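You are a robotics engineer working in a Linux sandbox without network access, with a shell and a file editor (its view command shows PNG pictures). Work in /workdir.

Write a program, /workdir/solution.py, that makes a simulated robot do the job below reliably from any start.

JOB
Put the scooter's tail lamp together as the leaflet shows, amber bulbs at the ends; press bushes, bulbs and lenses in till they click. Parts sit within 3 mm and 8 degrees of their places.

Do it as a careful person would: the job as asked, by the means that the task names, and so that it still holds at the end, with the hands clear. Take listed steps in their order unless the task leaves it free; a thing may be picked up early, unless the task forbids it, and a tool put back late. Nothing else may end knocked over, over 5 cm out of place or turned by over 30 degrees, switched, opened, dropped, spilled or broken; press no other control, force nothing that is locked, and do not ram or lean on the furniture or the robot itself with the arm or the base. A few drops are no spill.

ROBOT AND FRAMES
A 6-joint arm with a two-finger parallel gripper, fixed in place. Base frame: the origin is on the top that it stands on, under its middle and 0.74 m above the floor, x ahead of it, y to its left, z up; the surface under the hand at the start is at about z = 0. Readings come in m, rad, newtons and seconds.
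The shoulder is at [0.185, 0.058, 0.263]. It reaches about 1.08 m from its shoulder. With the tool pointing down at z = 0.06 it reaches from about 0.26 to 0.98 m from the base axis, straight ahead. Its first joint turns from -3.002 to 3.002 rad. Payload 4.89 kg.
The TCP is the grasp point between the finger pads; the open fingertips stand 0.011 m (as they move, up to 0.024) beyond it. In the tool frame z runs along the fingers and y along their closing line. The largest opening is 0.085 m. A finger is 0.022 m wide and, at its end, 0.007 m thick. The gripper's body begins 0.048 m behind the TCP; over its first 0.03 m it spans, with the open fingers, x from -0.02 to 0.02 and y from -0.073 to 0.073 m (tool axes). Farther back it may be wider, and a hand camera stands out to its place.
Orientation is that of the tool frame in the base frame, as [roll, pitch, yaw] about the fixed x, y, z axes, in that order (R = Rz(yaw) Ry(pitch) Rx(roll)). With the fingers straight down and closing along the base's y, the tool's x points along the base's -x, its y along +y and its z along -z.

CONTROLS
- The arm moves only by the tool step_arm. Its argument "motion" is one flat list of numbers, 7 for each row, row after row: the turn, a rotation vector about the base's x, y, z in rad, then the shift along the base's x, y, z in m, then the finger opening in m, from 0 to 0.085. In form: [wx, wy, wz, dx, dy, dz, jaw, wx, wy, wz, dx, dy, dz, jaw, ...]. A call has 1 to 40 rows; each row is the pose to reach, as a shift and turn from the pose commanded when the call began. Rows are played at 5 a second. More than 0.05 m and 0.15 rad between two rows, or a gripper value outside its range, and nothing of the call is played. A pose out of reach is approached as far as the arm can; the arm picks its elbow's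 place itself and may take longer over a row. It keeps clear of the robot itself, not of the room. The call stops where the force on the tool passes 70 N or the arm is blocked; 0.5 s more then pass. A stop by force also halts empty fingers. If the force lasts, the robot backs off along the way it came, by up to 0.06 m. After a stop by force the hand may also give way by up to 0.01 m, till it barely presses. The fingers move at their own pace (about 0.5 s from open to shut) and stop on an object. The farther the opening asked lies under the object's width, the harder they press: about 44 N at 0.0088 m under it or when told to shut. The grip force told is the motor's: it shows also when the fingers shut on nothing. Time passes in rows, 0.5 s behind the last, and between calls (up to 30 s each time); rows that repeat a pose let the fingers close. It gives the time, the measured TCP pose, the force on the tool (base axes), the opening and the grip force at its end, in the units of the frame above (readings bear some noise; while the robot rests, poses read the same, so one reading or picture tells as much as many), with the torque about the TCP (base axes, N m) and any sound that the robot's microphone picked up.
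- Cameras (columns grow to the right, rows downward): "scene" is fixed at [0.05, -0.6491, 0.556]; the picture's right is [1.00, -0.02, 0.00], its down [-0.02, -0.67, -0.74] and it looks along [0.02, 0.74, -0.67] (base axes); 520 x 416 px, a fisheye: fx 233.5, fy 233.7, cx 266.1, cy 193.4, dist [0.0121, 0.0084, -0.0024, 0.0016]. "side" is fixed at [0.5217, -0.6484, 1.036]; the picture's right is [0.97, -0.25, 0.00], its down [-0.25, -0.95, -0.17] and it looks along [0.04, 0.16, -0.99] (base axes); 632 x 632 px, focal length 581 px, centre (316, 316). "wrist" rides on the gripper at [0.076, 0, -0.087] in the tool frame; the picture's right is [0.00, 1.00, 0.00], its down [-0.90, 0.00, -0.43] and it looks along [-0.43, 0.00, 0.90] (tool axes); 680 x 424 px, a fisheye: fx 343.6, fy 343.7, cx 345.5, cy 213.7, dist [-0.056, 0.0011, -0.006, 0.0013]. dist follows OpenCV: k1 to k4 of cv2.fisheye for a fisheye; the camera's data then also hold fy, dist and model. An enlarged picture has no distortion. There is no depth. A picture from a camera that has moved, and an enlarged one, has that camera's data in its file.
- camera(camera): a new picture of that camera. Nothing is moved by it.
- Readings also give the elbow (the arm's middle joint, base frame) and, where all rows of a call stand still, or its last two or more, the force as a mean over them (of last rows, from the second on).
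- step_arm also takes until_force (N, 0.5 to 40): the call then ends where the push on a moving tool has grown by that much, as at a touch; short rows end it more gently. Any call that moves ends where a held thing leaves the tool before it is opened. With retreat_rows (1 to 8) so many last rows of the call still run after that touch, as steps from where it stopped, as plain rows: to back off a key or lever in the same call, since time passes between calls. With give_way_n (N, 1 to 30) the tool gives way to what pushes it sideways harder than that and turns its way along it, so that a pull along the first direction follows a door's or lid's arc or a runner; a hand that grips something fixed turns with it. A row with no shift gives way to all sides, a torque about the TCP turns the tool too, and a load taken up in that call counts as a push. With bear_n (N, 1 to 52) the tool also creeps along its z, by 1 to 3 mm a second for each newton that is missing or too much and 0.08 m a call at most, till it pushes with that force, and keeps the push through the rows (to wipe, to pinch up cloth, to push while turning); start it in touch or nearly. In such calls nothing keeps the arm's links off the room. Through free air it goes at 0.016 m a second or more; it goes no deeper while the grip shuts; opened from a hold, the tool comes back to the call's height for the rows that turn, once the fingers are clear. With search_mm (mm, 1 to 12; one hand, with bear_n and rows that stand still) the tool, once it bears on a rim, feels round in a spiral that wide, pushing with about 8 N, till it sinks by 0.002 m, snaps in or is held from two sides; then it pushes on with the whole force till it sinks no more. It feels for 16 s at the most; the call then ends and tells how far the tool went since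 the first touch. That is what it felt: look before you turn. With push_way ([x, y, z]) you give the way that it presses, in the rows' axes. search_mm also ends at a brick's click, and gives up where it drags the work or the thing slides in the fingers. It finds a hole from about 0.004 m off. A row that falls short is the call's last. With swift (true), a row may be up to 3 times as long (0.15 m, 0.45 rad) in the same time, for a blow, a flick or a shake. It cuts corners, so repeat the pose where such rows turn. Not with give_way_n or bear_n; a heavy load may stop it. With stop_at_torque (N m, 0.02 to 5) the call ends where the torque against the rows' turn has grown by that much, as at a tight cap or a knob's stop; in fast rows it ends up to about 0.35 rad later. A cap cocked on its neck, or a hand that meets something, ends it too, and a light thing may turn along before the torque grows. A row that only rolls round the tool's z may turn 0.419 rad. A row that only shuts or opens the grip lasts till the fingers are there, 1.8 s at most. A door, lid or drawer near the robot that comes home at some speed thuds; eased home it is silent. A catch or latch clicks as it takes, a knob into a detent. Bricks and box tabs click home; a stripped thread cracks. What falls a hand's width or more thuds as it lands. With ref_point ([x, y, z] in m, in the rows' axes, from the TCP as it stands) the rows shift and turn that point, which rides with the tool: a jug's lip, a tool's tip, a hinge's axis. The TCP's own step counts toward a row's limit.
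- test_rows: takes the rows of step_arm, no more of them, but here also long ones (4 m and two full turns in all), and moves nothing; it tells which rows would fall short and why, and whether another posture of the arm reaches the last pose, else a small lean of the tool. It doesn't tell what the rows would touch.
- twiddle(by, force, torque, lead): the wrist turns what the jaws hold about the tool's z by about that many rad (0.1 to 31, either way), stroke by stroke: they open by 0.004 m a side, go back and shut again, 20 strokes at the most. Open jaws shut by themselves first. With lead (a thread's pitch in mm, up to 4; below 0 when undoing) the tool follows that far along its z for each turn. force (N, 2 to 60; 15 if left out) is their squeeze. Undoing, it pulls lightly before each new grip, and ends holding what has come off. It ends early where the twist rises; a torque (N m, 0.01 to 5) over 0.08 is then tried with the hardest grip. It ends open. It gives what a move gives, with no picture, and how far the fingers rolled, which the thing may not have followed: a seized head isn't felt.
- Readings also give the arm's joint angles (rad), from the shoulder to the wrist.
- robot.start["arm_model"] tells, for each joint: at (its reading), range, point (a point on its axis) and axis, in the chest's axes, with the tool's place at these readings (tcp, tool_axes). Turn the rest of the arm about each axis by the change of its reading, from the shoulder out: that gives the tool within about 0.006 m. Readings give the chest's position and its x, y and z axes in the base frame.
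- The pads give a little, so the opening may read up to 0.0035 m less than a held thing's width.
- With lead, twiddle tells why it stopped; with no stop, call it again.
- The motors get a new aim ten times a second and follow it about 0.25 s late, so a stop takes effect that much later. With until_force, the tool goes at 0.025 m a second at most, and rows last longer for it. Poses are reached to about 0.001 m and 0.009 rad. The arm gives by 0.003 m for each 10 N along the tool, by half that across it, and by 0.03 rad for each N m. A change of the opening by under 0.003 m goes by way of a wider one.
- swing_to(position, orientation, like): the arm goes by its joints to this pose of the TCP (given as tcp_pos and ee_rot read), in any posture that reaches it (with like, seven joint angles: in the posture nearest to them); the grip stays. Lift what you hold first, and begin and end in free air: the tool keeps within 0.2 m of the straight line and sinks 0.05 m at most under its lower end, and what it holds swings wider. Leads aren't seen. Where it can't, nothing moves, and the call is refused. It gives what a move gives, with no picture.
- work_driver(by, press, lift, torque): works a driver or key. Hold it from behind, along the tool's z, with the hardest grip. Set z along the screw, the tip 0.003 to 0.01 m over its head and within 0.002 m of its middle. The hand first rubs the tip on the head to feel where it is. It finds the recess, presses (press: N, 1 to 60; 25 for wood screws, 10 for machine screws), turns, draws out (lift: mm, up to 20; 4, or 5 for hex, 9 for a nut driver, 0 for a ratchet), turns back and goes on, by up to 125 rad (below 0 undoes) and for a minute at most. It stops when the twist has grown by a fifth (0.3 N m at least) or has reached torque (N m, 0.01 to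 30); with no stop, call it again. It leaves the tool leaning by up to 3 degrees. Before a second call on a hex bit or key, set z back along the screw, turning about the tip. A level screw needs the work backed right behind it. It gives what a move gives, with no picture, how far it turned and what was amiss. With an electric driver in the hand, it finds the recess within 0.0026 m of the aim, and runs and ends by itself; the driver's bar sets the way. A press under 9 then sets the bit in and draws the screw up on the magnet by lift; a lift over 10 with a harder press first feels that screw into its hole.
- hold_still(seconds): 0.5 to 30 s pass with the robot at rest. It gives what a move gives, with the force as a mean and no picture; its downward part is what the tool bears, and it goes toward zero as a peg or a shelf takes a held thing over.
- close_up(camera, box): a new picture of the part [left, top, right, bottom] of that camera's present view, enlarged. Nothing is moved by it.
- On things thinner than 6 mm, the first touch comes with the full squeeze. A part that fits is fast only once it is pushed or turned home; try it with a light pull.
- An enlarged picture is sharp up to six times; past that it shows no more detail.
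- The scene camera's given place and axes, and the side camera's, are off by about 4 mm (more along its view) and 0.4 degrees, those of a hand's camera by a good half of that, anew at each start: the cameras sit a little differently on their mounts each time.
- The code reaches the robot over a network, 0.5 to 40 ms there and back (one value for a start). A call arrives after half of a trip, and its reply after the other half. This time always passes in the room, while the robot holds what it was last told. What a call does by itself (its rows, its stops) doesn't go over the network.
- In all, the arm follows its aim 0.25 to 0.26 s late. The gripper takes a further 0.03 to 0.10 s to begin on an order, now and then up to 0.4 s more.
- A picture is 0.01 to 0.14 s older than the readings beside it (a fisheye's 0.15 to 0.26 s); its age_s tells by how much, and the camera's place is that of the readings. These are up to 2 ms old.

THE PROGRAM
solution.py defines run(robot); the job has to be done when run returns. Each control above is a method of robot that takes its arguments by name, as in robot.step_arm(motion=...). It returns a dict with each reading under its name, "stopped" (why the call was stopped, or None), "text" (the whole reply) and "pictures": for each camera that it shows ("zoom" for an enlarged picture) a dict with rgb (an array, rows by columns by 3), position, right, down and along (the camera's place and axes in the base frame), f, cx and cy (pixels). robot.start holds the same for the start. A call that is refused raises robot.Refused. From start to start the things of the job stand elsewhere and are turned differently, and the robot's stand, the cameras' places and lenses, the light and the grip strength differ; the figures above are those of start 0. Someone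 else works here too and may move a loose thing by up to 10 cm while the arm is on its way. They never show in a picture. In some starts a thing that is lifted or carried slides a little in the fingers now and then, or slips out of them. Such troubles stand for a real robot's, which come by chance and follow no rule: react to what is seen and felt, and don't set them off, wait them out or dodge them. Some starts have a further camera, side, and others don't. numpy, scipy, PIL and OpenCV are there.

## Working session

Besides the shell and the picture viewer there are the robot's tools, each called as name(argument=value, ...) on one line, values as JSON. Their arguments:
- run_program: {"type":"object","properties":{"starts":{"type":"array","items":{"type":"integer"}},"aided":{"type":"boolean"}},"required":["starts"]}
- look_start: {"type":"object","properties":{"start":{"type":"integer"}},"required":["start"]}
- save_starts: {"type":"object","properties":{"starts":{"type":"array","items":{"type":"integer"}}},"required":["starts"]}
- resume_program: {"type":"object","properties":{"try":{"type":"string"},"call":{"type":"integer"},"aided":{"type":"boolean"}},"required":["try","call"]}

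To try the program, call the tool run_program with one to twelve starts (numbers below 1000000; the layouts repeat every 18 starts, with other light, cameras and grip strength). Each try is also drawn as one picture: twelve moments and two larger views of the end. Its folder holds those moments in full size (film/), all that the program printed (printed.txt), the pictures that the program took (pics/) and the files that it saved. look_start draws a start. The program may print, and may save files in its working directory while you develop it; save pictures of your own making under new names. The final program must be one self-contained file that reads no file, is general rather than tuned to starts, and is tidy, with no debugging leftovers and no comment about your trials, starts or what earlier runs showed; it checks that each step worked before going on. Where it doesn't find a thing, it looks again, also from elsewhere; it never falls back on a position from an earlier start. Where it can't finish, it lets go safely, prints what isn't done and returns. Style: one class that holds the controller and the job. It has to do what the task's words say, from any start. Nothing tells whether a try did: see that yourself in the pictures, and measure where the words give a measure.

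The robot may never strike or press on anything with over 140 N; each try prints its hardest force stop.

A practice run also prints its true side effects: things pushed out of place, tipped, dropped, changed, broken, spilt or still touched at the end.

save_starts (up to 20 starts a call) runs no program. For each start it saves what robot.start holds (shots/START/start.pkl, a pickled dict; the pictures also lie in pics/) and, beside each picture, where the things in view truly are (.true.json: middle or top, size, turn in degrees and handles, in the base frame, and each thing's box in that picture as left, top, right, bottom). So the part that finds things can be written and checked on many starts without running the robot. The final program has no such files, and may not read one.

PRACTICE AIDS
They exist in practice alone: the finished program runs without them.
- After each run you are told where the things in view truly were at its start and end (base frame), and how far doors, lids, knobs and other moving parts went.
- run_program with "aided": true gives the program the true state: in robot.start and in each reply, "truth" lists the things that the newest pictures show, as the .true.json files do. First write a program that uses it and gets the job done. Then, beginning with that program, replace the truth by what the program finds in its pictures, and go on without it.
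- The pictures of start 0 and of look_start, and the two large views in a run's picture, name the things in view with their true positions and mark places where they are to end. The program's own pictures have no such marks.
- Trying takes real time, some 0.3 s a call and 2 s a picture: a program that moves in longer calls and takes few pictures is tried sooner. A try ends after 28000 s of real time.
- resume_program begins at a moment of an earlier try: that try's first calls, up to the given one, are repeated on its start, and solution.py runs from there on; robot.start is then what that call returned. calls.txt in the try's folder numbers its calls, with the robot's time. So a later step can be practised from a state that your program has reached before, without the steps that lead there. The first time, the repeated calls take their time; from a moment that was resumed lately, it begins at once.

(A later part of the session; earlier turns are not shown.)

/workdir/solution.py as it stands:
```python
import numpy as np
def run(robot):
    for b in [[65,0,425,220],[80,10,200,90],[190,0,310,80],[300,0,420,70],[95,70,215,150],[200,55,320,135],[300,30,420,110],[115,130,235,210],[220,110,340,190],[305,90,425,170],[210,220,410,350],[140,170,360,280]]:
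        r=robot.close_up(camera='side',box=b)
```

View /workdir/tmp/a.png

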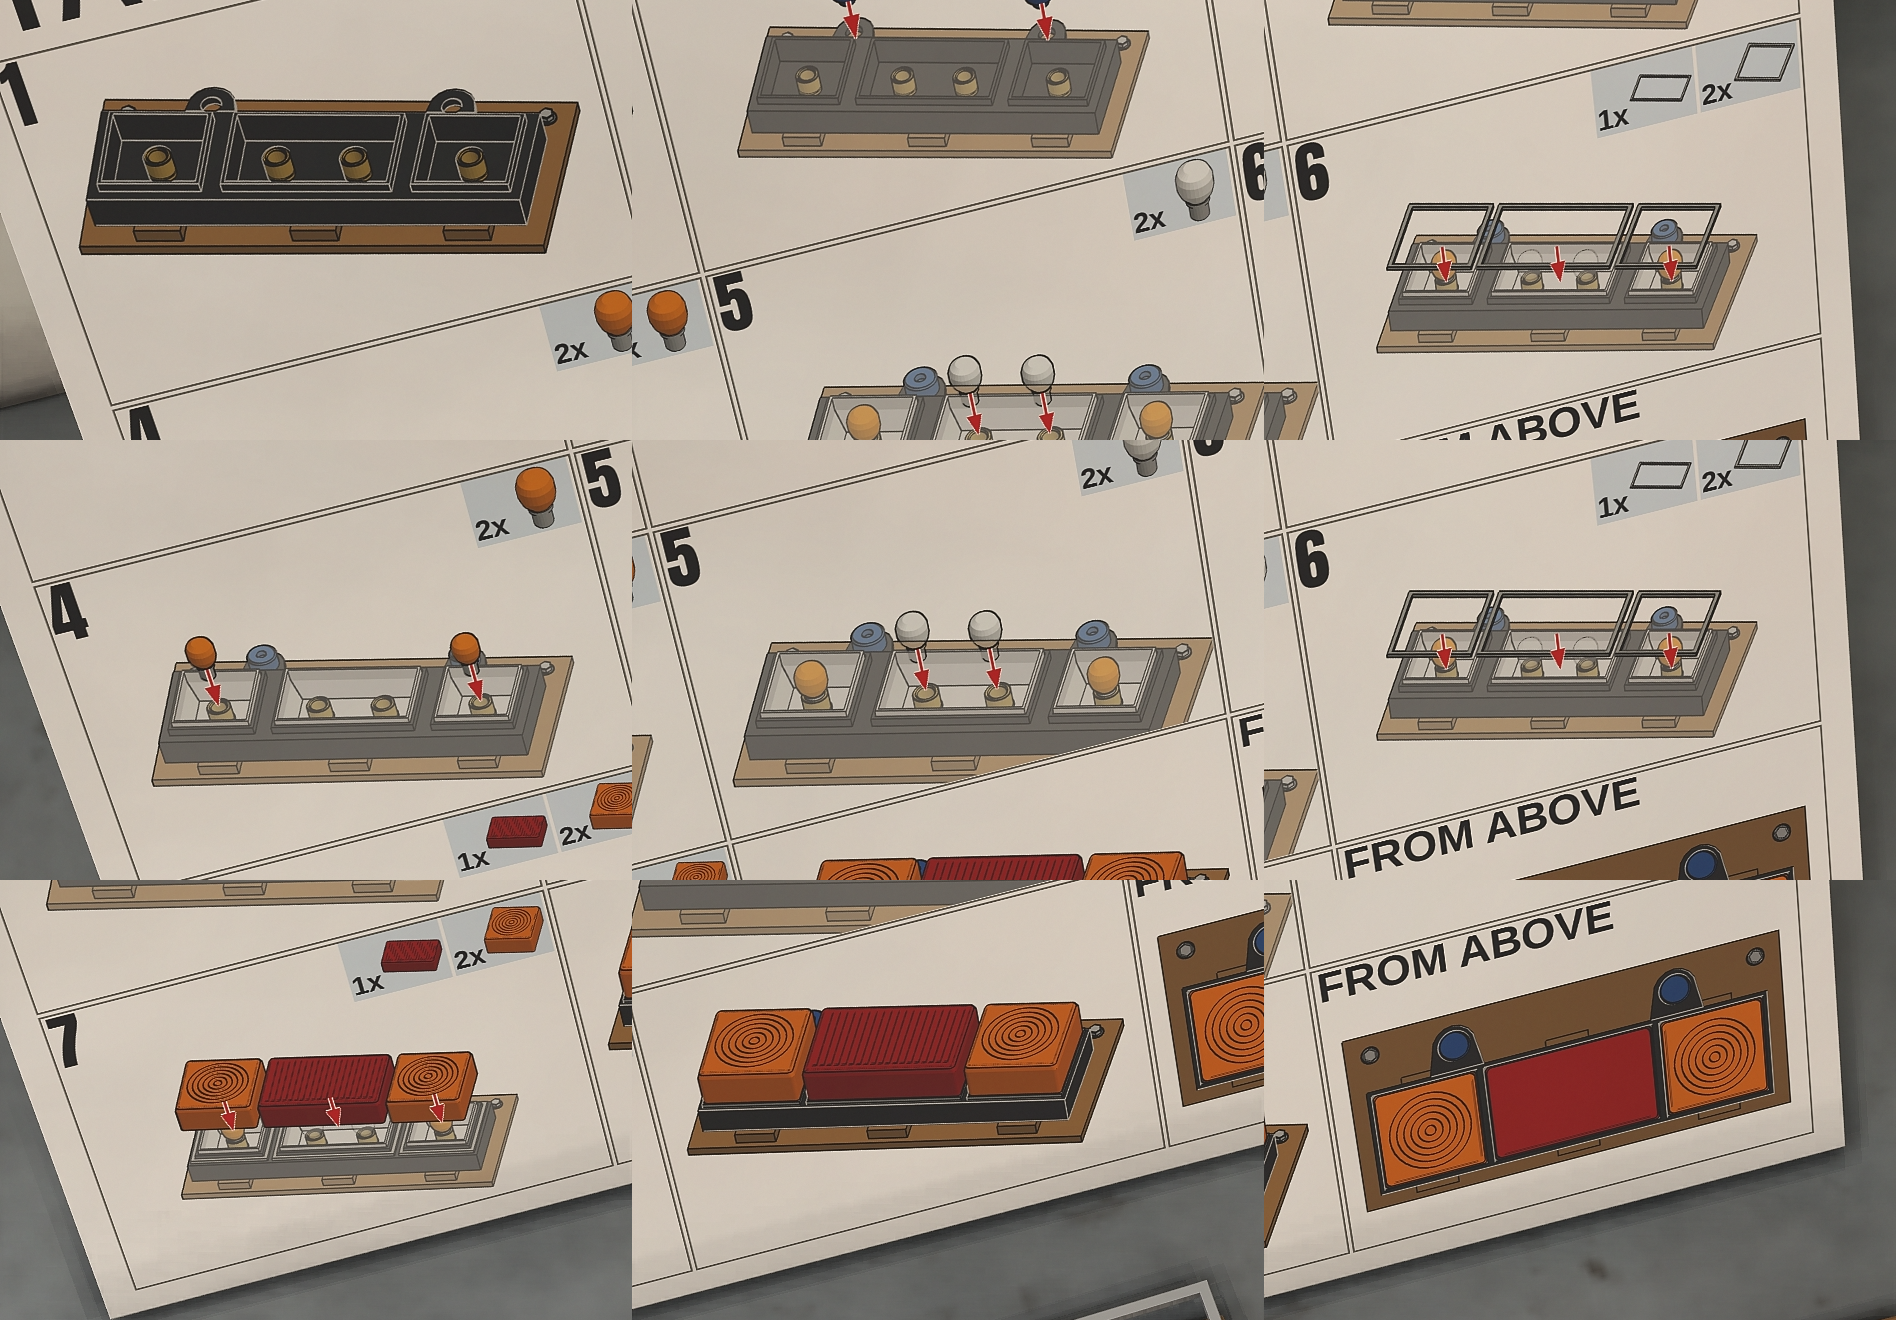

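View /workdir/runs/004_start3/pics/011_zoom.png

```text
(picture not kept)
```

```bash
cd /workdir; cat > tmp/tr.py <<'E'
import json,glob,numpy as np,pickle,cv2
import matplotlib
E
python3 tmp/tr.py; pip list 2>/dev/null | head -50; which gcc g++ cc
cat > tmp/tr.py <<'E'
import json,glob,numpy as np,pickle,cv2
for s in range(18):
    T={}
    for c in ['scene','wrist','side']:
        for t in json.load(open(f'shots/{s}/pics/000_{c}.true.json'))['things']:
            T[(t['name'],tuple(t['centre']))]=t
    L=list(T.values())
    parts=[t for t in L if any(w in t['name'] for w in ['reflector','seal','lens','bulb','mounting bush']) and 'block' not in t['name']]
    r=[np.hypot(*t['centre'][:2]) for t in parts]
    print(s,len(parts),'r %.2f..%.2f'%(min(r),max(r)),'x %.2f..%.2f'%(min(t['centre'][0] for t in parts),max(t['centre'][0] for t in parts)),'y %.2f..%.2f'%(min(t['centre'][1] for t in parts),max(t['centre'][1] for t in parts)),'tilt',[t['tilt'] for t in parts if t['tilt']], 'raised',[(t['name'][:7],t['foot_top_z']) for t in parts if t['foot_top_z'][0]>0.001 and 'seal' not in t['name']], [t['name'] for t in L if t not in parts], set((t['name'][:8],tuple(t['size'])) for t in parts) if s<2 else '')
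E
python3 tmp/tr.py
python3 -c "
import cv2,numpy as np
a=cv2.imread('tmp/m1.png');b=cv2.imread('tmp/m2.png')
m=np.vstack([a,b]); m=np.hstack([m[:1264],m[1264:]])
t=[m[r*632:(r+1)*632,c*632:(c+1)*632] for r in range(2) for c in range(6)]
t=[cv2.resize(x,(470,470),interpolation=cv2.INTER_AREA) for x in t]
cv2.imwrite('tmp/a.png',np.vstack([np.hstack(t[i*4:i*4+4]) for i in range(3)]))
"
```

```text
0 15 r 0.45..0.96 x 0.35..0.82 y -0.67..-0.06 tilt [] raised [('amber f', [0.007, 0.04])] ['bulb holder block'] {('clear st', (0.017, 0.017, 0.033)), ('square g', (0.059, 0.059, 0.003)), ('red lens', (0.094, 0.058, 0.027)), ('long gre', (0.095, 0.059, 0.003)), ('long ref', (0.083, 0.047, 0.024)), ('amber fl', (0.017, 0.017, 0.033)), ('blue mou', (0.017, 0.017, 0.018)), ('square r', (0.047, 0.047, 0.024)), ('amber le', (0.058, 0.058, 0.027))}
1 15 r 0.37..0.99 x 0.29..0.86 y -0.63..-0.08 tilt [] raised [] ['bulb holder block'] {('clear st', (0.017, 0.017, 0.033)), ('square g', (0.059, 0.059, 0.003)), ('red lens', (0.094, 0.058, 0.027)), ('long gre', (0.095, 0.059, 0.003)), ('long ref', (0.083, 0.047, 0.024)), ('amber fl', (0.017, 0.017, 0.033)), ('blue mou', (0.017, 0.017, 0.018)), ('square r', (0.047, 0.047, 0.024)), ('amber le', (0.058, 0.058, 0.027))}
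2 15 r 0.45..1.08 x 0.37..0.99 y -0.64..-0.07 tilt [] raised [('amber f', [0.007, 0.04]), ('amber f', [0.007, 0.04])] ['black pickup'] 
3 15 r 0.40..0.98 x 0.34..0.85 y -0.62..-0.08 tilt [] raised [] ['black pickup'] 
4 15 r 0.49..0.99 x 0.42..0.81 y -0.63..0.03 tilt [] raised [('amber f', [0.007, 0.04])] ['bulb holder block'] 
5 15 r 0.59..1.08 x 0.42..0.93 y -0.67..-0.11 tilt [90] raised [('amber f', [0.007, 0.04]), ('amber f', [0.007, 0.04])] ['red pole washer'] 
6 15 r 0.46..1.02 x 0.37..0.89 y -0.62..-0.07 tilt [] raised [] [] 
7 16 r 0.39..1.03 x 0.37..0.94 y -0.01..0.42 tilt [] raised [('clear s', [0.007, 0.04])] [] 
8 15 r 0.45..1.03 x 0.42..0.96 y -0.56..0.01 tilt [] raised [('clear s', [0.007, 0.04])] ['red pole washer'] 
9 15 r 0.52..1.09 x 0.51..1.07 y 0.03..0.38 tilt [] raised [] ['red pole washer'] 
10 15 r 0.50..1.06 x 0.47..0.87 y -0.65..0.03 tilt [] raised [] ['red pole washer'] 
11 15 r 0.49..1.04 x 0.45..0.99 y -0.54..0.03 tilt [] raised [('amber f', [0.007, 0.04])] ['bulb holder block'] 
12 15 r 0.33..0.98 x 0.25..0.89 y -0.52..-0.06 tilt [] raised [('amber f', [0.007, 0.04]), ('amber f', [0.007, 0.04])] ['bulb holder block'] 
13 16 r 0.31..0.90 x 0.29..0.78 y -0.64..0.00 tilt [] raised [('amber f', [0.007, 0.04])] [] 
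14 15 r 0.42..0.98 x 0.38..0.83 y -0.66..-0.10 tilt [] raised [('clear s', [0.007, 0.04])] ['bulb holder block'] 
15 16 r 0.43..0.99 x 0.35..0.82 y -0.67..-0.11 tilt [] raised [] [] 
16 16 r 0.36..0.99 x 0.35..0.91 y -0.61..-0.01 tilt [] raised [] [] 
17 15 r 0.47..1.07 x 0.43..0.89 y -0.61..-0.06 tilt [180] raised [('amber f', [0.007, 0.04])] [] Traceback (most recent call last):
  File "/workdir/tmp/tr.py", line 2, in <module>
    import matplotlib
ModuleNotFoundError: No module named 'matplotlib'
which: no gcc in (/usr/local/sbin:/usr/local/bin:/usr/sbin:/usr/bin:/sbin:/bin)
which: no g++ in (/usr/local/sbin:/usr/local/bin:/usr/sbin:/usr/bin:/sbin:/bin)
which: no cc in (/usr/local/sbin:/usr/local/bin:/usr/sbin:/usr/bin:/sbin:/bin)
```

View /workdir/tmp/a.png

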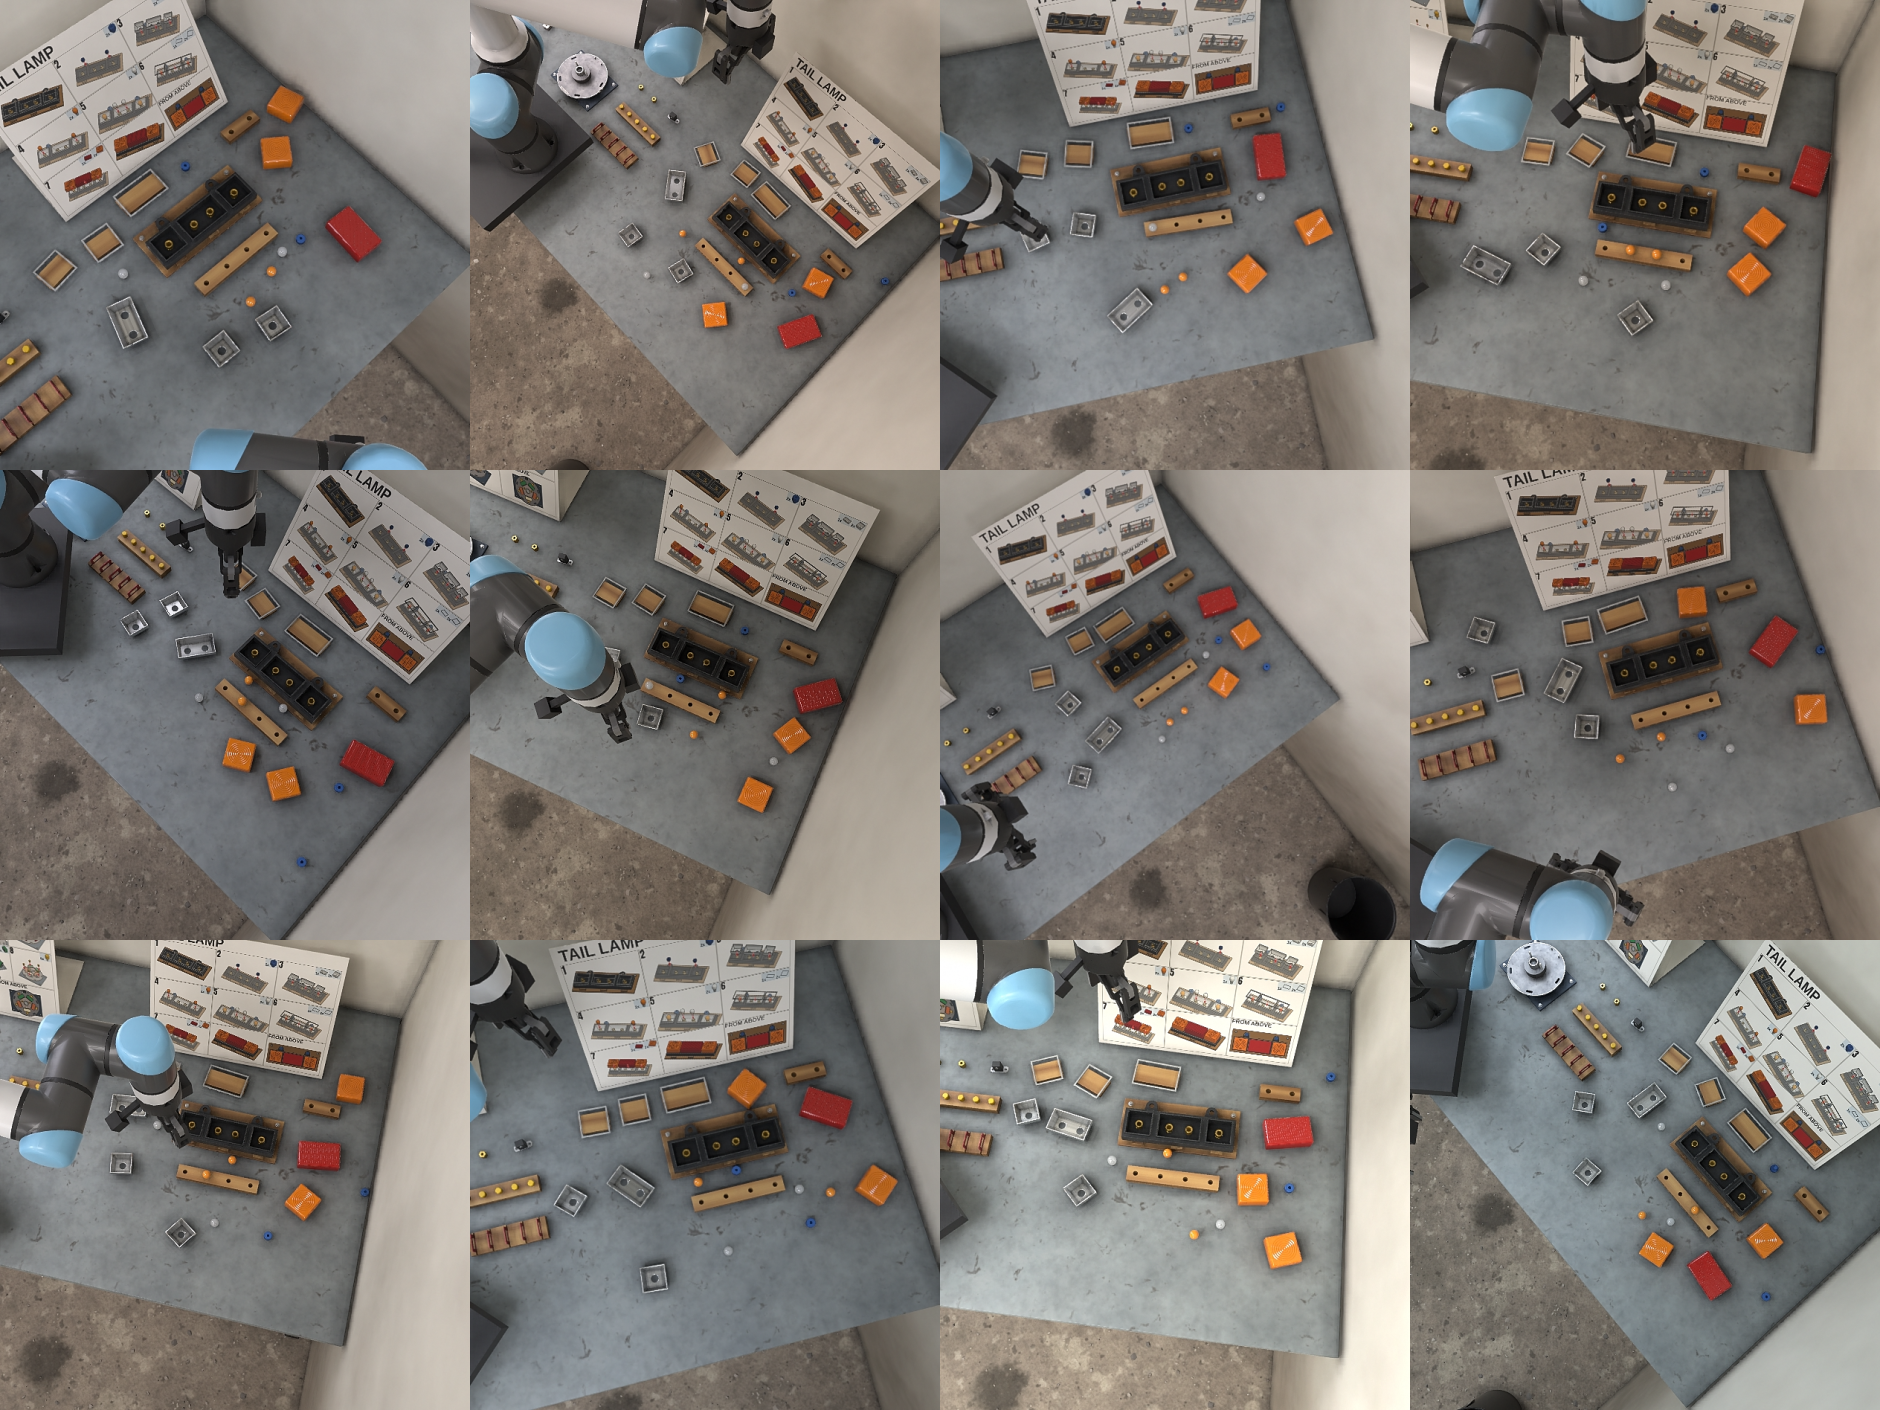

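```bash
cd /workdir; cat > tmp/tr.py <<'E'
import json,glob,numpy as np,pickle,cv2
for s in range(18):
    T={}
    for c in ['scene','wrist','side']:
        for t in json.load(open(f'shots/{s}/pics/000_{c}.true.json'))['things']:
            T[(t['name'],tuple(t['centre']))]=t
    L=list(T.values())
    for t in L:
        if t['tilt']: print(s,t)
    if s in (7,13): print([(t['name'],t['centre']) for t in L][-3:])
    d=pickle.load(open(f'shots/{s}/start.pkl','rb'))
    am=d['arm_model']
    sh=np.array(am['point'][1]); 
    parts=[t for t in L if any(w in t['name'] for w in ['reflector','seal','lens','bulb','mounting bush']) and 'block' not in t['name']]
    r=sorted([(round(np.hypot(t['centre'][0]-0.06,t['centre'][1]),3),t['name']) for t in parts])
    print(s,d['chest position'],am['point'][0],np.round(am['at'],2),r[0],r[-2:])
E
python3 tmp/tr.py
```

```text
0 [0.0, 0.0, 0.2629] [0.06, 0.0, 0.0] [-1.14  0.28  0.    1.66  1.94  1.57 -1.14] (np.float64(0.396), 'long reflector') [(np.float64(0.91), 'blue mounting bush'), (np.float64(0.913), 'amber lens')]
1 [-0.0, 0.0001, 0.263] [0.06, 0.0, 0.0] [-1.17  0.14  0.    1.66  1.79  1.57 -1.17] (np.float64(0.322), 'square reflector') [(np.float64(0.919), 'amber lens'), (np.float64(0.939), 'blue mounting bush')]
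2 [0.0002, -0.0001, 0.2631] [0.06, 0.0, 0.0] [-0.04  0.21  0.    1.74  1.95  1.57 -0.04] (np.float64(0.397), 'square reflector') [(np.float64(0.976), 'red lens'), (np.float64(1.027), 'blue mounting bush')]
3 [0.0001, -0.0001, 0.263] [0.06, 0.0, 0.0] [-0.12 -0.19  0.    2.12  1.93  1.57 -0.12] (np.float64(0.348), 'square reflector') [(np.float64(0.857), 'blue mounting bush'), (np.float64(0.931), 'red lens')]
4 [0.0, -0.0, 0.2631] [0.06, 0.0, 0.0] [-1.26  0.1   0.    1.86  1.97  1.57 -1.26] (np.float64(0.435), 'long reflector') [(np.float64(0.895), 'red lens'), (np.float64(0.941), 'amber lens')]
5 {'name': 'blue mounting bush', 'centre': [0.855, -0.427, 0.009], 'size': [0.017, 0.017, 0.018], 'yaw': 44.0, 'tilt': 90, 'foot_top_z': [0.0, 0.017], 'box': [322, 196, 334, 207]}
5 [-0.0002, -0.0001, 0.263] [0.06, 0.0, 0.0] [-0.96  0.09  0.    1.79  1.88  1.57 -0.96] (np.float64(0.553), 'square reflector') [(np.float64(0.948), 'red lens'), (np.float64(1.031), 'amber lens')]
6 [0.0001, 0.0001, 0.263] [0.06, 0.0, 0.0] [-1.63  0.2   0.    1.82  2.02  1.57 -1.63] (np.float64(0.409), 'long reflector') [(np.float64(0.856), 'amber lens'), (np.float64(0.965), 'amber lens')]
[('blue mounting bush', [0.791, 0.225, 0.009]), ('blue mounting bush', [0.938, 0.418, 0.009]), ('seal rest', [0.366, 0.338, 0.005])]
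7 [0.0001, -0.0001, 0.2631] [0.06, 0.0, 0.0] [0.67 0.08 0.   1.76 1.83 1.57 0.67] (np.float64(0.332), 'square reflector') [(np.float64(0.826), 'red lens'), (np.float64(0.972), 'blue mounting bush')]
8 [-0.0, -0.0002, 0.2629] [0.06, 0.0, 0.0] [-0.61 -0.17  0.    2.12  1.95  1.57 -0.61] (np.float64(0.386), 'square reflector') [(np.float64(0.908), 'amber lens'), (np.float64(0.973), 'blue mounting bush')]
9 [0.0, -0.0001, 0.263] [0.06, 0.0, 0.0] [-0.27 -0.3   0.    2.17  1.87  1.57 -0.27] (np.float64(0.458), 'square reflector') [(np.float64(1.019), 'amber lens'), (np.float64(1.035), 'red lens')]
10 [0.0001, 0.0, 0.263] [0.06, 0.0, 0.0] [-1.38  0.05  0.    2.    2.05  1.57 -1.38] (np.float64(0.437), 'square grey seal') [(np.float64(0.945), 'amber lens'), (np.float64(1.016), 'blue mounting bush')]
11 [-0.0001, 0.0001, 0.2629] [0.06, 0.0, 0.0] [-0.76  0.18  0.    1.7   1.88  1.57 -0.76] (np.float64(0.433), 'square reflector') [(np.float64(0.978), 'blue mounting bush'), (np.float64(0.984), 'amber lens')]
12 [-0.0001, 0.0, 0.2631] [0.06, 0.0, 0.0] [-0.75  0.15  0.    1.77  1.91  1.57 -0.75] (np.float64(0.289), 'long reflector') [(np.float64(0.814), 'amber lens'), (np.float64(0.928), 'red lens')]
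[('blue mounting bush', [0.631, -0.641, 0.009]), ('blue mounting bush', [0.717, -0.5, 0.009]), ('seal rest', [0.58, -0.074, 0.005])]
13 [-0.0001, -0.0001, 0.2629] [0.06, 0.0, 0.0] [-0.62  0.    0.    2.02  2.02  1.57 -0.62] (np.float64(0.258), 'square reflector') [(np.float64(0.849), 'red lens'), (np.float64(0.858), 'blue mounting bush')]
14 [0.0, 0.0001, 0.2632] [0.06, 0.0, 0.0] [-1.09  0.22  0.    1.77  2.    1.57 -1.09] (np.float64(0.364), 'square reflector') [(np.float64(0.889), 'amber lens'), (np.float64(0.924), 'red lens')]
15 [-0.0, -0.0001, 0.2629] [0.06, 0.0, 0.0] [-0.36  0.07  0.    1.89  1.96  1.57 -0.36] (np.float64(0.373), 'square reflector') [(np.float64(0.916), 'red lens'), (np.float64(0.948), 'amber lens')]
16 [0.0, 0.0001, 0.2631] [0.06, 0.0, 0.0] [-0.49  0.13  0.    1.89  2.02  1.57 -0.49] (np.float64(0.306), 'square reflector') [(np.float64(0.819), 'red lens'), (np.float64(0.938), 'blue mounting bush')]
17 {'name': 'blue mounting bush', 'centre': [0.891, -0.316, 0.009], 'size': [0.017, 0.017, 0.018], 'yaw': -63.0, 'tilt': 180, 'foot_top_z': [0.0, 0.018], 'box': [484, 302, 496, 313]}
17 [0.0002, 0.0002, 0.2631] [0.06, 0.0, 0.0] [-1.54 -0.21  0.    2.01  1.8   1.57 -1.54] (np.float64(0.418), 'square reflector') [(np.float64(0.945), 'amber lens'), (np.float64(1.02), 'blue mounting bush')]
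```

```bash
cd /workdir; mkdir -p dev; cat > dev/lib.py <<'E'
import json, numpy as np, cv2, pickle
from scipy.spatial.transform import Rotation as Rot
def load(path):
    c=json.load(open(path[:-4]+'.json')); c['rgb']=cv2.imread(path)[...,::-1].copy()
    for k in ('position','right','down','along'): c[k]=np.array(c[k],float)
    return c
def axes(c):
    u,_,vt=np.linalg.svd(np.array([c['right'],c['down'],c['along']])); return u@vt
def proj(c,P):
    P=np.asarray(P,float); q=(P-c['position'])@axes(c).T
    if c.get('model')=='fisheye':
        r=np.hypot(q[...,0],q[...,1])+1e-12; t=np.arctan2(r,q[...,2]); k=c['dist']; t2=t*t
        s=t*(1+t2*(k[0]+t2*(k[1]+t2*(k[2]+t2*k[3]))))/r
    else: s=1/np.maximum(q[...,2],1e-6)
    return np.stack([c['f']*q[...,0]*s+c['cx'],c.get('fy',c['f'])*q[...,1]*s+c['cy']],-1)
def ray(c,uv):
    uv=np.asarray(uv,float); x=(uv[...,0]-c['cx'])/c['f']; y=(uv[...,1]-c['cy'])/c.get('fy',c['f'])
    if c.get('model')=='fisheye':
        td=np.hypot(x,y)+1e-12; t=td.copy(); k=c['dist']
        for _ in range(12):
            t2=t*t; t=td/(1+t2*(k[0]+t2*(k[1]+t2*(k[2]+t2*k[3]))))
        d=np.stack([x/td*np.sin(t),y/td*np.sin(t),np.cos(t)],-1)
    else:
        d=np.stack([x,y,np.ones_like(x)],-1); d/=np.linalg.norm(d,axis=-1,keepdims=True)
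    return d@axes(c)
def onplane(c,uv,z):
    d=ray(c,uv); return c['position']+d*((z-c['position'][2])/d[...,2])[...,None]
def ortho(c,centre,yaw,w,h,res,z):
    u,v=np.meshgrid((np.arange(int(w/res))-w/res/2)*res,-(np.arange(int(h/res))-h/res/2)*res)
    P=np.stack([centre[0]+u*np.cos(yaw)-v*np.sin(yaw),centre[1]+u*np.sin(yaw)+v*np.cos(yaw),np.full_like(u,z)],-1)
    uv=proj(c,P).astype(np.float32)-0.5
    return cv2.remap(c['rgb'],uv[...,0],uv[...,1],cv2.INTER_CUBIC)
def truth(s):
    T={}
    for c in ['scene','wrist','side']:
        try:
            for t in json.load(open(f'shots/{s}/pics/000_{c}.true.json'))['things']: T[(t['name'],tuple(t['centre']))]=t
        except FileNotFoundError: pass
    return list(T.values())
def save(p,rgb): cv2.imwrite(p,np.ascontiguousarray(rgb[...,::-1]))
def grid(ims,n):
    h=max(i.shape[0] for i in ims); w=max(i.shape[1] for i in ims)
    ims=[np.pad(i,((0,h-i.shape[0]),(0,w-i.shape[1]),(0,0))) for i in ims]
    while len(ims)%n: ims.append(np.zeros_like(ims[0]))
    return np.vstack([np.hstack(ims[i:i+n]) for i in range(0,len(ims),n)])
E
cat > dev/hous0.py <<'E'
import sys; sys.path.insert(0,'dev')
from lib import *
import itertools
out={}
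ims=[]
for s in range(18):
    c=load(f'shots/{s}/pics/000_side.png')
    g=cv2.GaussianBlur(c['rgb'].astype(np.float32),(0,0),2.0)
    y=(g[...,0]+g[...,1])/2-g[...,2]
    bg=cv2.medianBlur(c['rgb'],21).max(-1)
    sc=y*(bg<60)
    mx=(sc==cv2.dilate(sc,np.ones((9,9))))&(sc>15)
    v,u=np.nonzero(mx); P=onplane(c,np.stack([u,v],-1)+.5,0.02)[:,:2]
    best=None
    for i,j in itertools.permutations(range(len(P)),2):
        d=P[j]-P[i]; L=np.linalg.norm(d)
        if not .15<L<.18: continue
        m=(P[i]+P[j])/2; e=d/L
        err=sum(np.linalg.norm(P-(m+e*k),axis=1).min() for k in(-.021,.021))
        if np.cross([*m,0],[*e,0])[2]>0: continue
        if best is None or err<best[0]: best=(err,m,np.arctan2(e[1],e[0]),L)
    print(s,best and (round(best[0],4),np.round(best[1],3),round(np.degrees(best[2]),1),round(best[3],4)))
    if best:
        out[s]=[*best[1],best[2]]
        ims.append(ortho(c,best[1],best[2],1.2,0.8,0.0025,0))
json.dump(out,open('dev/hous0.json','w'))
save('tmp/a.png',grid(ims[:16],4))
E
python3 dev/hous0.py
```

```text
0 (np.float64(0.0047), array([ 0.616, -0.327]), np.float64(-43.9), np.float64(0.1667))
1 (np.float64(0.0031), array([ 0.65 , -0.364]), np.float64(-44.7), np.float64(0.1645))
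2 (np.float64(0.0031), array([ 0.687, -0.333]), np.float64(-45.6), np.float64(0.1642))
3 (np.float64(0.0087), array([ 0.654, -0.296]), np.float64(-45.6), np.float64(0.1656))
4 (np.float64(0.0018), array([ 0.659, -0.364]), np.float64(-45.0), np.float64(0.1662))
5 (np.float64(0.004), array([ 0.763, -0.327]), np.float64(-45.3), np.float64(0.1637))
6 (np.float64(0.0023), array([ 0.622, -0.335]), np.float64(-45.5), np.float64(0.164))
7 (np.float64(0.0016), array([0.618, 0.249]), np.float64(0.7), np.float64(0.1642))
8 (np.float64(0.0035), array([ 0.688, -0.263]), np.float64(-43.5), np.float64(0.1669))
9 (np.float64(0.003), array([0.823, 0.254]), np.float64(-0.4), np.float64(0.1641))
10 (np.float64(0.0033), array([ 0.692, -0.333]), np.float64(-45.0), np.float64(0.1631))
11 (np.float64(0.0039), array([ 0.697, -0.258]), np.float64(-45.4), np.float64(0.1667))
12 (np.float64(0.0038), array([ 0.584, -0.292]), np.float64(-45.1), np.float64(0.1653))
13 (np.float64(0.0017), array([ 0.618, -0.26 ]), np.float64(-45.6), np.float64(0.1659))
14 (np.float64(0.0029), array([ 0.615, -0.329]), np.float64(-44.5), np.float64(0.1651))
15 (np.float64(0.0016), array([ 0.656, -0.365]), np.float64(-45.3), np.float64(0.165))
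16 (np.float64(0.0057), array([ 0.579, -0.292]), np.float64(-47.5), np.float64(0.1609))
17 (np.float64(0.0038), array([ 0.754, -0.327]), np.float64(-44.3), np.float64(0.1641))
```

View /workdir/tmp/a.png

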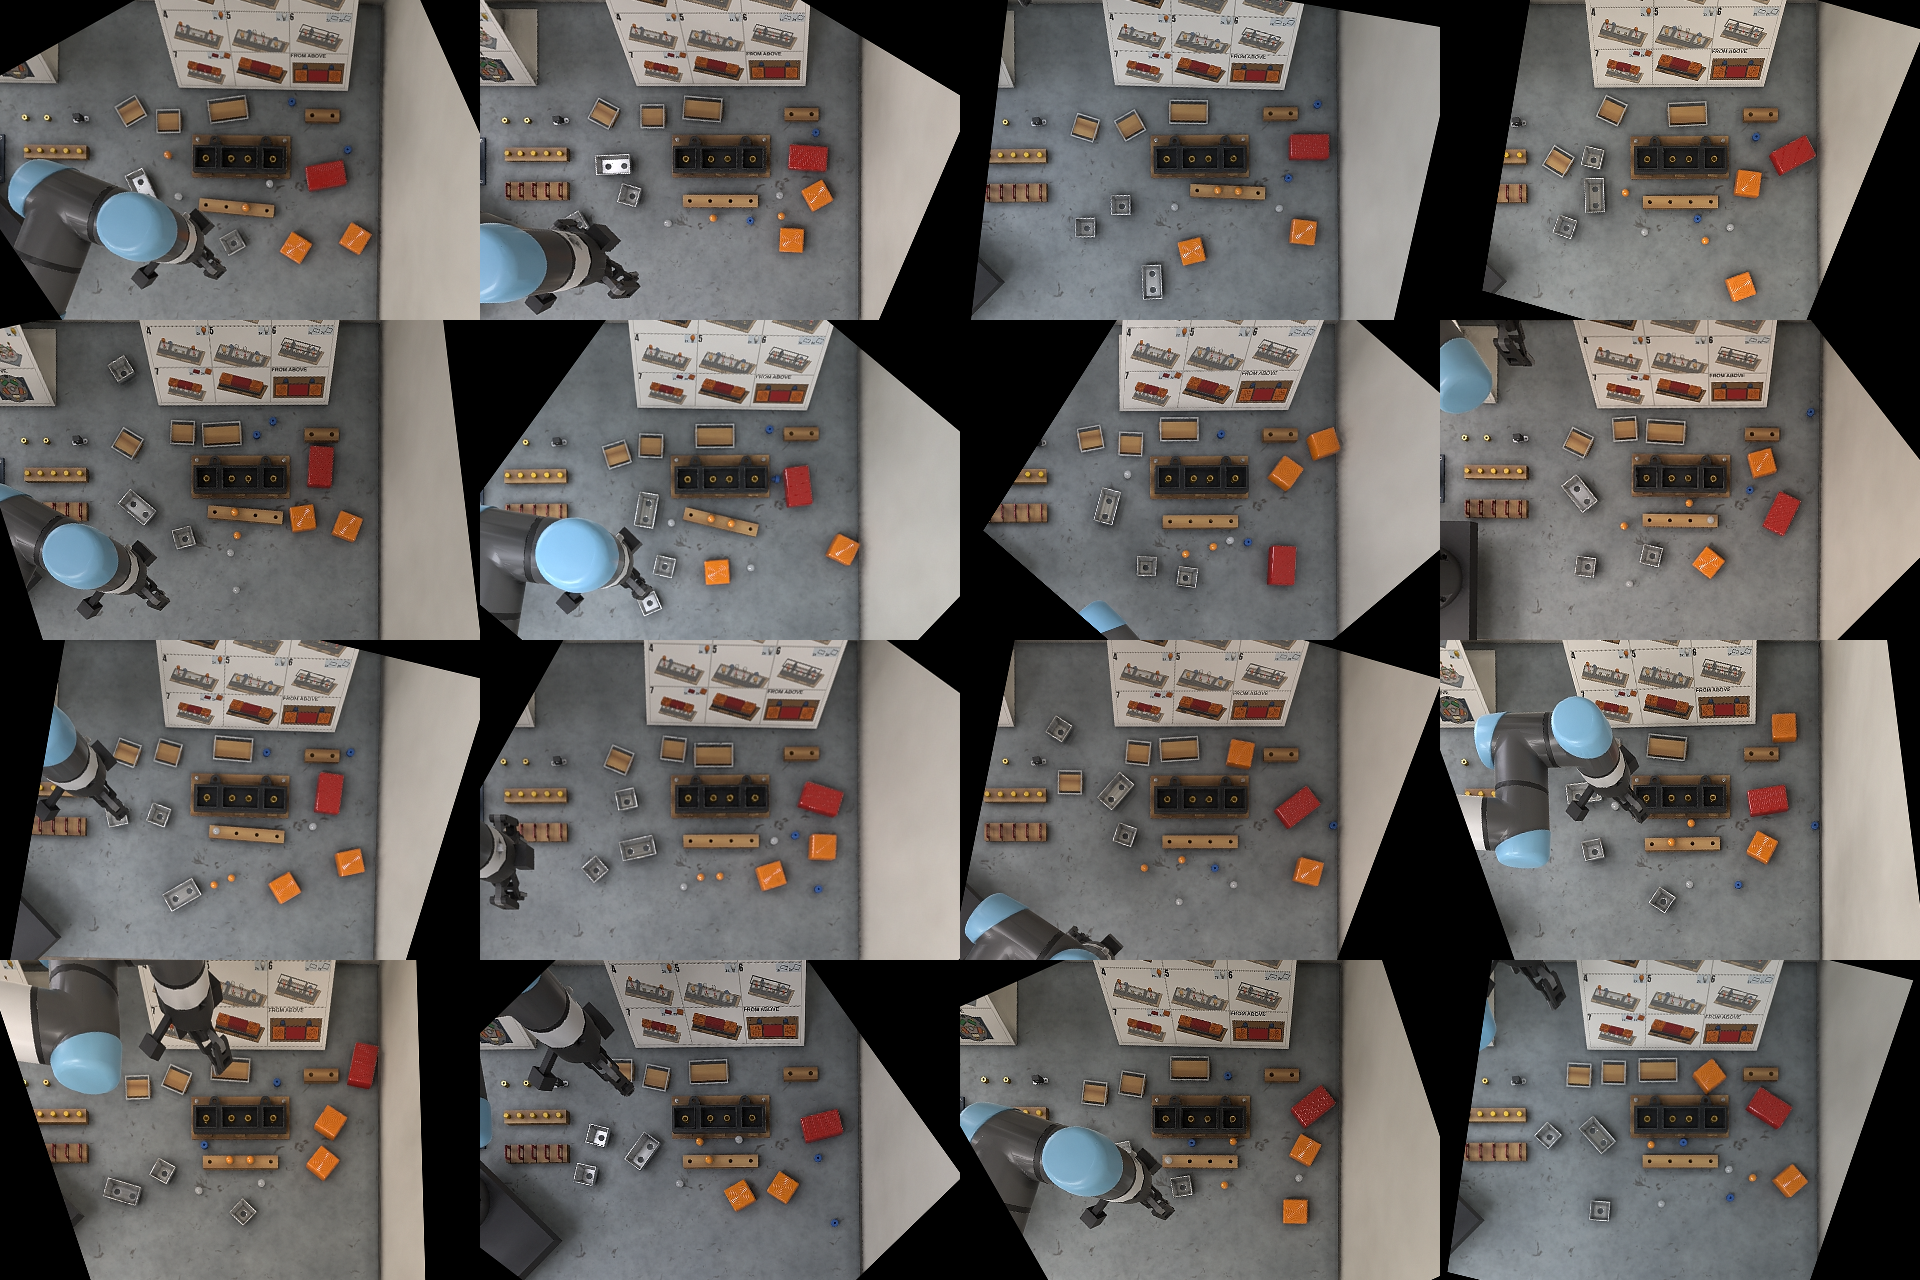

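```bash
cd /workdir; cat > dev/dist.py <<'E'
import sys; sys.path.insert(0,'dev')
from lib import *
H=json.load(open('dev/hous0.json'))
for s in range(18):
    x,y,a=H[str(s)]; a=np.radians(round(np.degrees(a)/45)*45); R=np.array([[np.cos(a),np.sin(a)],[-np.sin(a),np.cos(a)]])
    b=R@(np.array([0.06,0])-[x,y])
    o=[]
    for t in truth(s):
        q=R@(np.array(t['centre'][:2])-[x,y])
        if q[0]>0.27 or q[1]>0.13 or q[1]<-.27 or q[0]<-.3: o.append('%s(%.3f,%.3f,%d)'%(t['name'][:3]+t['name'].split()[-1][:4],*q,(t['yaw']-np.degrees(a)+90)%180-90))
    print(s,'base',np.round(b,2),' '.join(o))
E
python3 dev/dist.py
cat > dev/base_explore.py <<'E'
import numpy as np, time
from scipy.spatial.transform import Rotation as Rot
def down(yaw, lean=0.0, side=0.0):
    # yaw: direction in which the camera looks; lean>0 tips the fingers that way
    R=np.array([[-1,0,0],[0,1,0],[0,0,-1.]])
    return Rot.from_euler('z',yaw).as_matrix()@Rot.from_euler('y',-lean).as_matrix()@Rot.from_euler('x',side).as_matrix()@R
class A:
    def __init__(s,robot):
        s.r=robot; s.take(robot.start); s.jaw=0.085
    def take(s,r):
        s.last=r; s.p=np.array(r['tcp_pos']); s.R=Rot.from_euler('xyz',r['ee_rot']).as_matrix(); return r
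    def go(s,p=None,R=None,jaw=None,step=0.045,rstep=0.14,hold=0,**k):
        p=s.p if p is None else np.array(p,float); R=s.R if R is None else R
        if jaw is not None: s.jaw=jaw
        w=Rot.from_matrix(R@s.R.T).as_rotvec(); d=p-s.p
        n=max(1,int(np.ceil(max(np.linalg.norm(d)/step,np.linalg.norm(w)/rstep))))
        rows=[[*(w*i/n),*(d*i/n),s.jaw] for i in range(1,n+1)]
        rows+=[rows[-1]]*hold
        t=time.time()
        r=s.take(s.r.step_arm(motion=[float(x) for row in rows for x in row],**k))
        print('go',np.round(p,4),'err',np.round((s.p-p)*1e3,1),np.round(Rot.from_matrix(s.R@R.T).as_rotvec(),3),'F',r['wrist_force'],'op',r['opening'],r['grip_force'],r['stopped'],'t',r['clock'],round(time.time()-t,2),list(r.get('pictures',{})))
        return r
    def lookat(s,P,yaw,pitch,dist):
        # camera axis through P, pitch = angle of the camera axis from straight down
        R=down(yaw,pitch-0.4443); al=R@np.array([-0.43,0,0.903]); c=np.array(P)-al*dist
        s.go(c-R@np.array([0.076,0,-0.087]),R)
    def zoom(s,P,half):
        c=s.p+s.R@np.array([0.076,0,-0.087]); q=np.array([[0,1,0],[-.903,0,-.43],[-.43,0,.903]])@s.R.T@(np.array(P)-c)
        r=np.hypot(q[0],q[1])+1e-9; t=np.arctan2(r,q[2]); u=345.5+343.6*t*q[0]/r; v=213.7+343.6*t*q[1]/r
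        t=time.time()
        r=s.r.close_up(camera='wrist',box=[u-half*1.6,v-half,u+half*1.6,v+half])
        print('zoom',round(time.time()-t,2),{k:v for k,v in r['pictures']['zoom'].items() if k!='rgb'},r['pictures']['zoom']['rgb'].shape)
        return r
E
cp dev/base_explore.py solution.py; cat >> solution.py <<'E'
def run(robot):
    a=A(robot)
    T={}
    for t in robot.start['truth']: T[t['name']]=t
    H=np.array([0.654,-0.296,0.02]); ya=np.radians(-45)
    a.lookat(H,0.6,0.0,0.36); print(a.last['text']); print(a.last.keys())
    a.zoom(H,100)
    a.lookat(H,np.radians(45),0.0,0.25); a.zoom(H,130)
    a.lookat(H,np.radians(45),0.9,0.25); a.zoom(H,130)
    a.go(a.p+[0,0,0.1])
    a.lookat(H,ya,0.9,0.28); a.zoom(H,100)
    a.go(a.p+[0,0,0.1])
    for P in ([0.579,-0.428,0.009],[0.499,-0.259,0.017],[0.504,-0.141,0.012],[0.727,-0.455,0.014],[0.621,-0.09,0.011],[0.463,-0.359,0.017]):
        yaw=np.arctan2(P[1],P[0])
        a.lookat(P,yaw,0.0,0.22); a.zoom(P,70)
        a.lookat(P,yaw,1.0,0.22); a.zoom(P,60)
        a.go(a.p+[0,0,0.1])
    for j in (0.06,0.03,0.015,0.0):
        a.go(jaw=j,hold=3)
E
```

```text
0 base [-0.62 -0.16] amblens(0.288,-0.193,60) blubush(0.127,0.142,-14)
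1 base [-0.67 -0.16] squrefl(-0.352,-0.162,-59)
2 base [-0.68 -0.21] lonrefl(-0.121,-0.300,-88) blubush(0.290,0.135,-21) blapick(-0.402,0.098,8)
3 base [-0.63 -0.21] squseal(-0.302,-0.002,-32) redlens(0.276,0.009,27) amblens(0.145,-0.315,19) blapick(-0.401,0.095,8)
4 base [-0.68 -0.17] squrefl(-0.295,0.261,-58) clebulb(-0.013,-0.280,-77) blubush(0.077,0.138,2)
5 base [-0.73 -0.27] squrefl(-0.178,-0.310,-67) amblens(0.299,-0.182,-27) redwash(-0.392,-0.085,0)
6 base [-0.63 -0.16] amblens(0.298,0.086,-72)
7 base [-0.56 -0.25] blubush(0.320,0.169,-78)
8 base [-0.63 -0.26] squrefl(-0.304,-0.052,14) amblens(0.271,-0.150,13) redwash(-0.394,-0.077,0)
9 base [-0.76 -0.25] squrefl(-0.312,-0.174,42) redwash(-0.394,-0.081,0)
10 base [-0.68 -0.21] squseal(-0.326,0.041,-1) squrefl(-0.350,0.169,58) blubush(0.323,-0.066,89) redwash(-0.396,-0.081,0)
11 base [-0.63 -0.27] amblens(0.250,0.165,-88) blubush(0.326,-0.076,40)
12 base [-0.58 -0.16] redlens(0.304,0.128,78)
13 base [-0.58 -0.21] squrefl(-0.300,-0.040,75) squrefl(-0.331,-0.135,77) blubush(0.279,-0.260,-53)
14 base [-0.62 -0.16] redlens(0.280,0.032,39)
15 base [-0.68 -0.16] squrefl(-0.326,-0.045,-43)
16 base [-0.57 -0.16] squrefl(-0.312,-0.002,-68) blubush(0.307,0.160,-63)
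17 base [-0.72 -0.26] squrefl(-0.323,-0.134,41) blubush(0.288,-0.113,-87)
```

run_program(starts=[3], aided=true)

```text
start 3: the program ran to its end; ended at 51 s after 44 calls; force stops 0; side effects: none; picture: runs/005_start3/film.png
truly, at the start (base frame, m): square reflector middle [0.504, -0.141, 0.012], turned -148.0 degrees; square grey seal middle [0.439, -0.084, 0.011], turned -77.0 degrees; long reflector middle [0.441, -0.209, 0.012], turned 46.0 degrees; long grey seal middle [0.747, -0.229, 0.011], turned -43.0 degrees; square reflector middle [0.336, -0.212, 0.012], turned 25.0 degrees; square grey seal middle [0.621, -0.09, 0.011], turned -70.0 degrees; amber lens middle [0.727, -0.455, 0.014], turned -53.0 degrees; amber flasher bulb middle [0.499, -0.259, 0.017], turned 166.0 degrees; red lens middle [0.855, -0.485, 0.014], turned 162.0 degrees; clear stop bulb middle [0.618, -0.5, 0.017], turned -16.0 degrees; clear stop bulb middle [0.463, -0.359, 0.017], turned 38.0 degrees; amber lens middle [0.534, -0.621, 0.014], turned 154.0 degrees; amber flasher bulb middle [0.552, -0.479, 0.017], turned -92.0 degrees; blue mounting bush middle [0.579, -0.428, 0.009], turned -67.0 degrees; blue mounting bush middle [0.824, -0.389, 0.009], turned 32.0 degrees; black pickup middle [0.437, 0.055, 0.014], turned -37.0 degrees
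truly, at the end (base frame, m): square reflector middle [0.504, -0.141, 0.012], turned -148.0 degrees; square grey seal middle [0.439, -0.084, 0.011], turned -77.0 degrees; long reflector middle [0.441, -0.209, 0.012], turned 46.0 degrees; long grey seal middle [0.747, -0.229, 0.011], turned -43.0 degrees; square reflector middle [0.336, -0.212, 0.012], turned 25.0 degrees; square grey seal middle [0.621, -0.09, 0.011], turned -70.0 degrees; amber lens middle [0.727, -0.455, 0.014], turned -53.0 degrees; amber flasher bulb middle [0.499, -0.259, 0.017], turned 166.0 degrees; red lens middle [0.855, -0.485, 0.014], turned 162.0 degrees; clear stop bulb middle [0.618, -0.5, 0.017], turned -16.0 degrees; clear stop bulb middle [0.463, -0.359, 0.017], turned 38.0 degrees; amber lens middle [0.534, -0.621, 0.014], turned 154.0 degrees; amber flasher bulb middle [0.552, -0.479, 0.017], turned -92.0 degrees; blue mounting bush middle [0.579, -0.428, 0.009], turned -67.0 degrees; blue mounting bush middle [0.824, -0.389, 0.009], turned 32.0 degrees; bulb holder block middle [0.579, -0.369, 0.009], turned -45.0 degrees
: array([ 0.7147, -0.4476, -0.5374]), 'f': 1164.5, 'cx': 341.1, 'cy': 344.2, 'age_s': 0.176} (680, 680, 3)
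go [ 0.6615 -0.4137  0.2014] err [-1.5 -0.4  0.3] [0.002 0.002 0.001] F [-0.3, 0.2, 1.0] op 0.0852 0.0 None t 33.8 0.63 []
go [ 0.6519 -0.0945  0.1198] err [-0.6  0.8 -1.7] [-0.004 -0.004  0.004] F [0.8, 1.1, -0.2] op 0.0852 0.0 None t 35.9 0.9 []
zoom 1.49 {'position': array([ 0.6201, -0.0888,  0.2295]), 'right': array([ 0.139 ,  0.9903, -0.0039]), 'down': array([ 0.9903, -0.139 ,  0.0047]), 'along': array([ 0.0041, -0.0046, -1.    ]), 'f': 982.0, 'cx': 340.7, 'cy': 339.0, 'age_s': 0.198} (680, 680, 3)
go [ 0.5471 -0.0793  0.096 ] err [ 3.1 -0.9  0.3] [0.008 0.002 0.003] F [0.2, 0.0, 0.2] op 0.0852 0.0 None t 38.2 1.18 []
zoom 2.38 {'position': array([ 0.4409, -0.0648,  0.1308]), 'right': array([0.1396, 0.9902, 0.0064]), 'down': array([ 0.5354, -0.0809,  0.8407]), 'along': array([ 0.8329, -0.1139, -0.5416]), 'f': 1163.7, 'cx': 341.9, 'cy': 349.5, 'age_s': 0.198} (680, 680, 3)
go [ 0.5502 -0.0802  0.1963] err [-2.5  1.   2.3] [0.002 0.001 0.001] F [-0.6, 0.4, 0.7] op 0.0852 0.0 None t 39.4 0.68 []
go [ 0.4877 -0.3781  0.1258] err [ 3.7 -0.7 -0.3] [0.001 0.002 0.005] F [0.3, -0.7, -0.2] op 0.0852 0.0 None t 41.5 1.44 []
zoom 1.53 {'position': array([ 0.4672, -0.3601,  0.2371]), 'right': array([ 0.6085,  0.7935, -0.001 ]), 'down': array([ 0.7935, -0.6085, -0.0017]), 'along': array([-1.9e-03,  3.0e-04, -1.0e+00]), 'f': 979.4, 'cx': 347.7, 'cy': 354.9, 'age_s': 0.178} (680, 680, 3)
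go [ 0.404  -0.3132  0.102 ] err [ 1.  -1.3 -1.6] [-0.005 -0.006 -0.004] F [0.7, 0.1, 0.5] op 0.0852 0.1 None t 43.8 1.36 []
zoom 2.33 {'position': array([ 0.3179, -0.2462,  0.1339]), 'right': array([ 6.156e-01,  7.881e-01, -3.000e-04]), 'down': array([ 0.4201, -0.3278,  0.8461]), 'along': array([ 0.6667, -0.521 , -0.5329]), 'f': 1164.5, 'cx': 335.5, 'cy': 342.2, 'age_s': 0.201} (680, 680, 3)
go [ 0.405  -0.3145  0.2004] err [-1.7  2.5 -0. ] [0.003 0.    0.   ] F [-0.5, -0.2, -0.4] op 0.0852 0.0 None t 44.9 0.6 []
go [ 0.4033 -0.312   0.2004] err [-0.1 -0.1  0. ] [-0.    -0.     0.001] F [-0.4, 0.0, -0.3] op 0.0599 0.0 None t 46.4 1.04 []
go [ 0.4032 -0.3121  0.2004] err [ 0.   0.  -0.1] [0. 0. 0.] F [-0.3, -0.5, -0.3] op 0.0302 0.0 None t 48.0 0.87 []
go [ 0.4032 -0.3121  0.2003] err [ 0.  -0.1  0. ] [0. 0. 0.] F [-0.5, 0.2, -0.4] op 0.0153 0.0 None t 49.5 0.67 []
go [ 0.4032 -0.3122  0.2003] err [0.  0.1 0. ] [0. 0. 0.] F [-0.6, -0.3, -0.3] op 0.0001 29.4 None t 51.0 1.58 []
```

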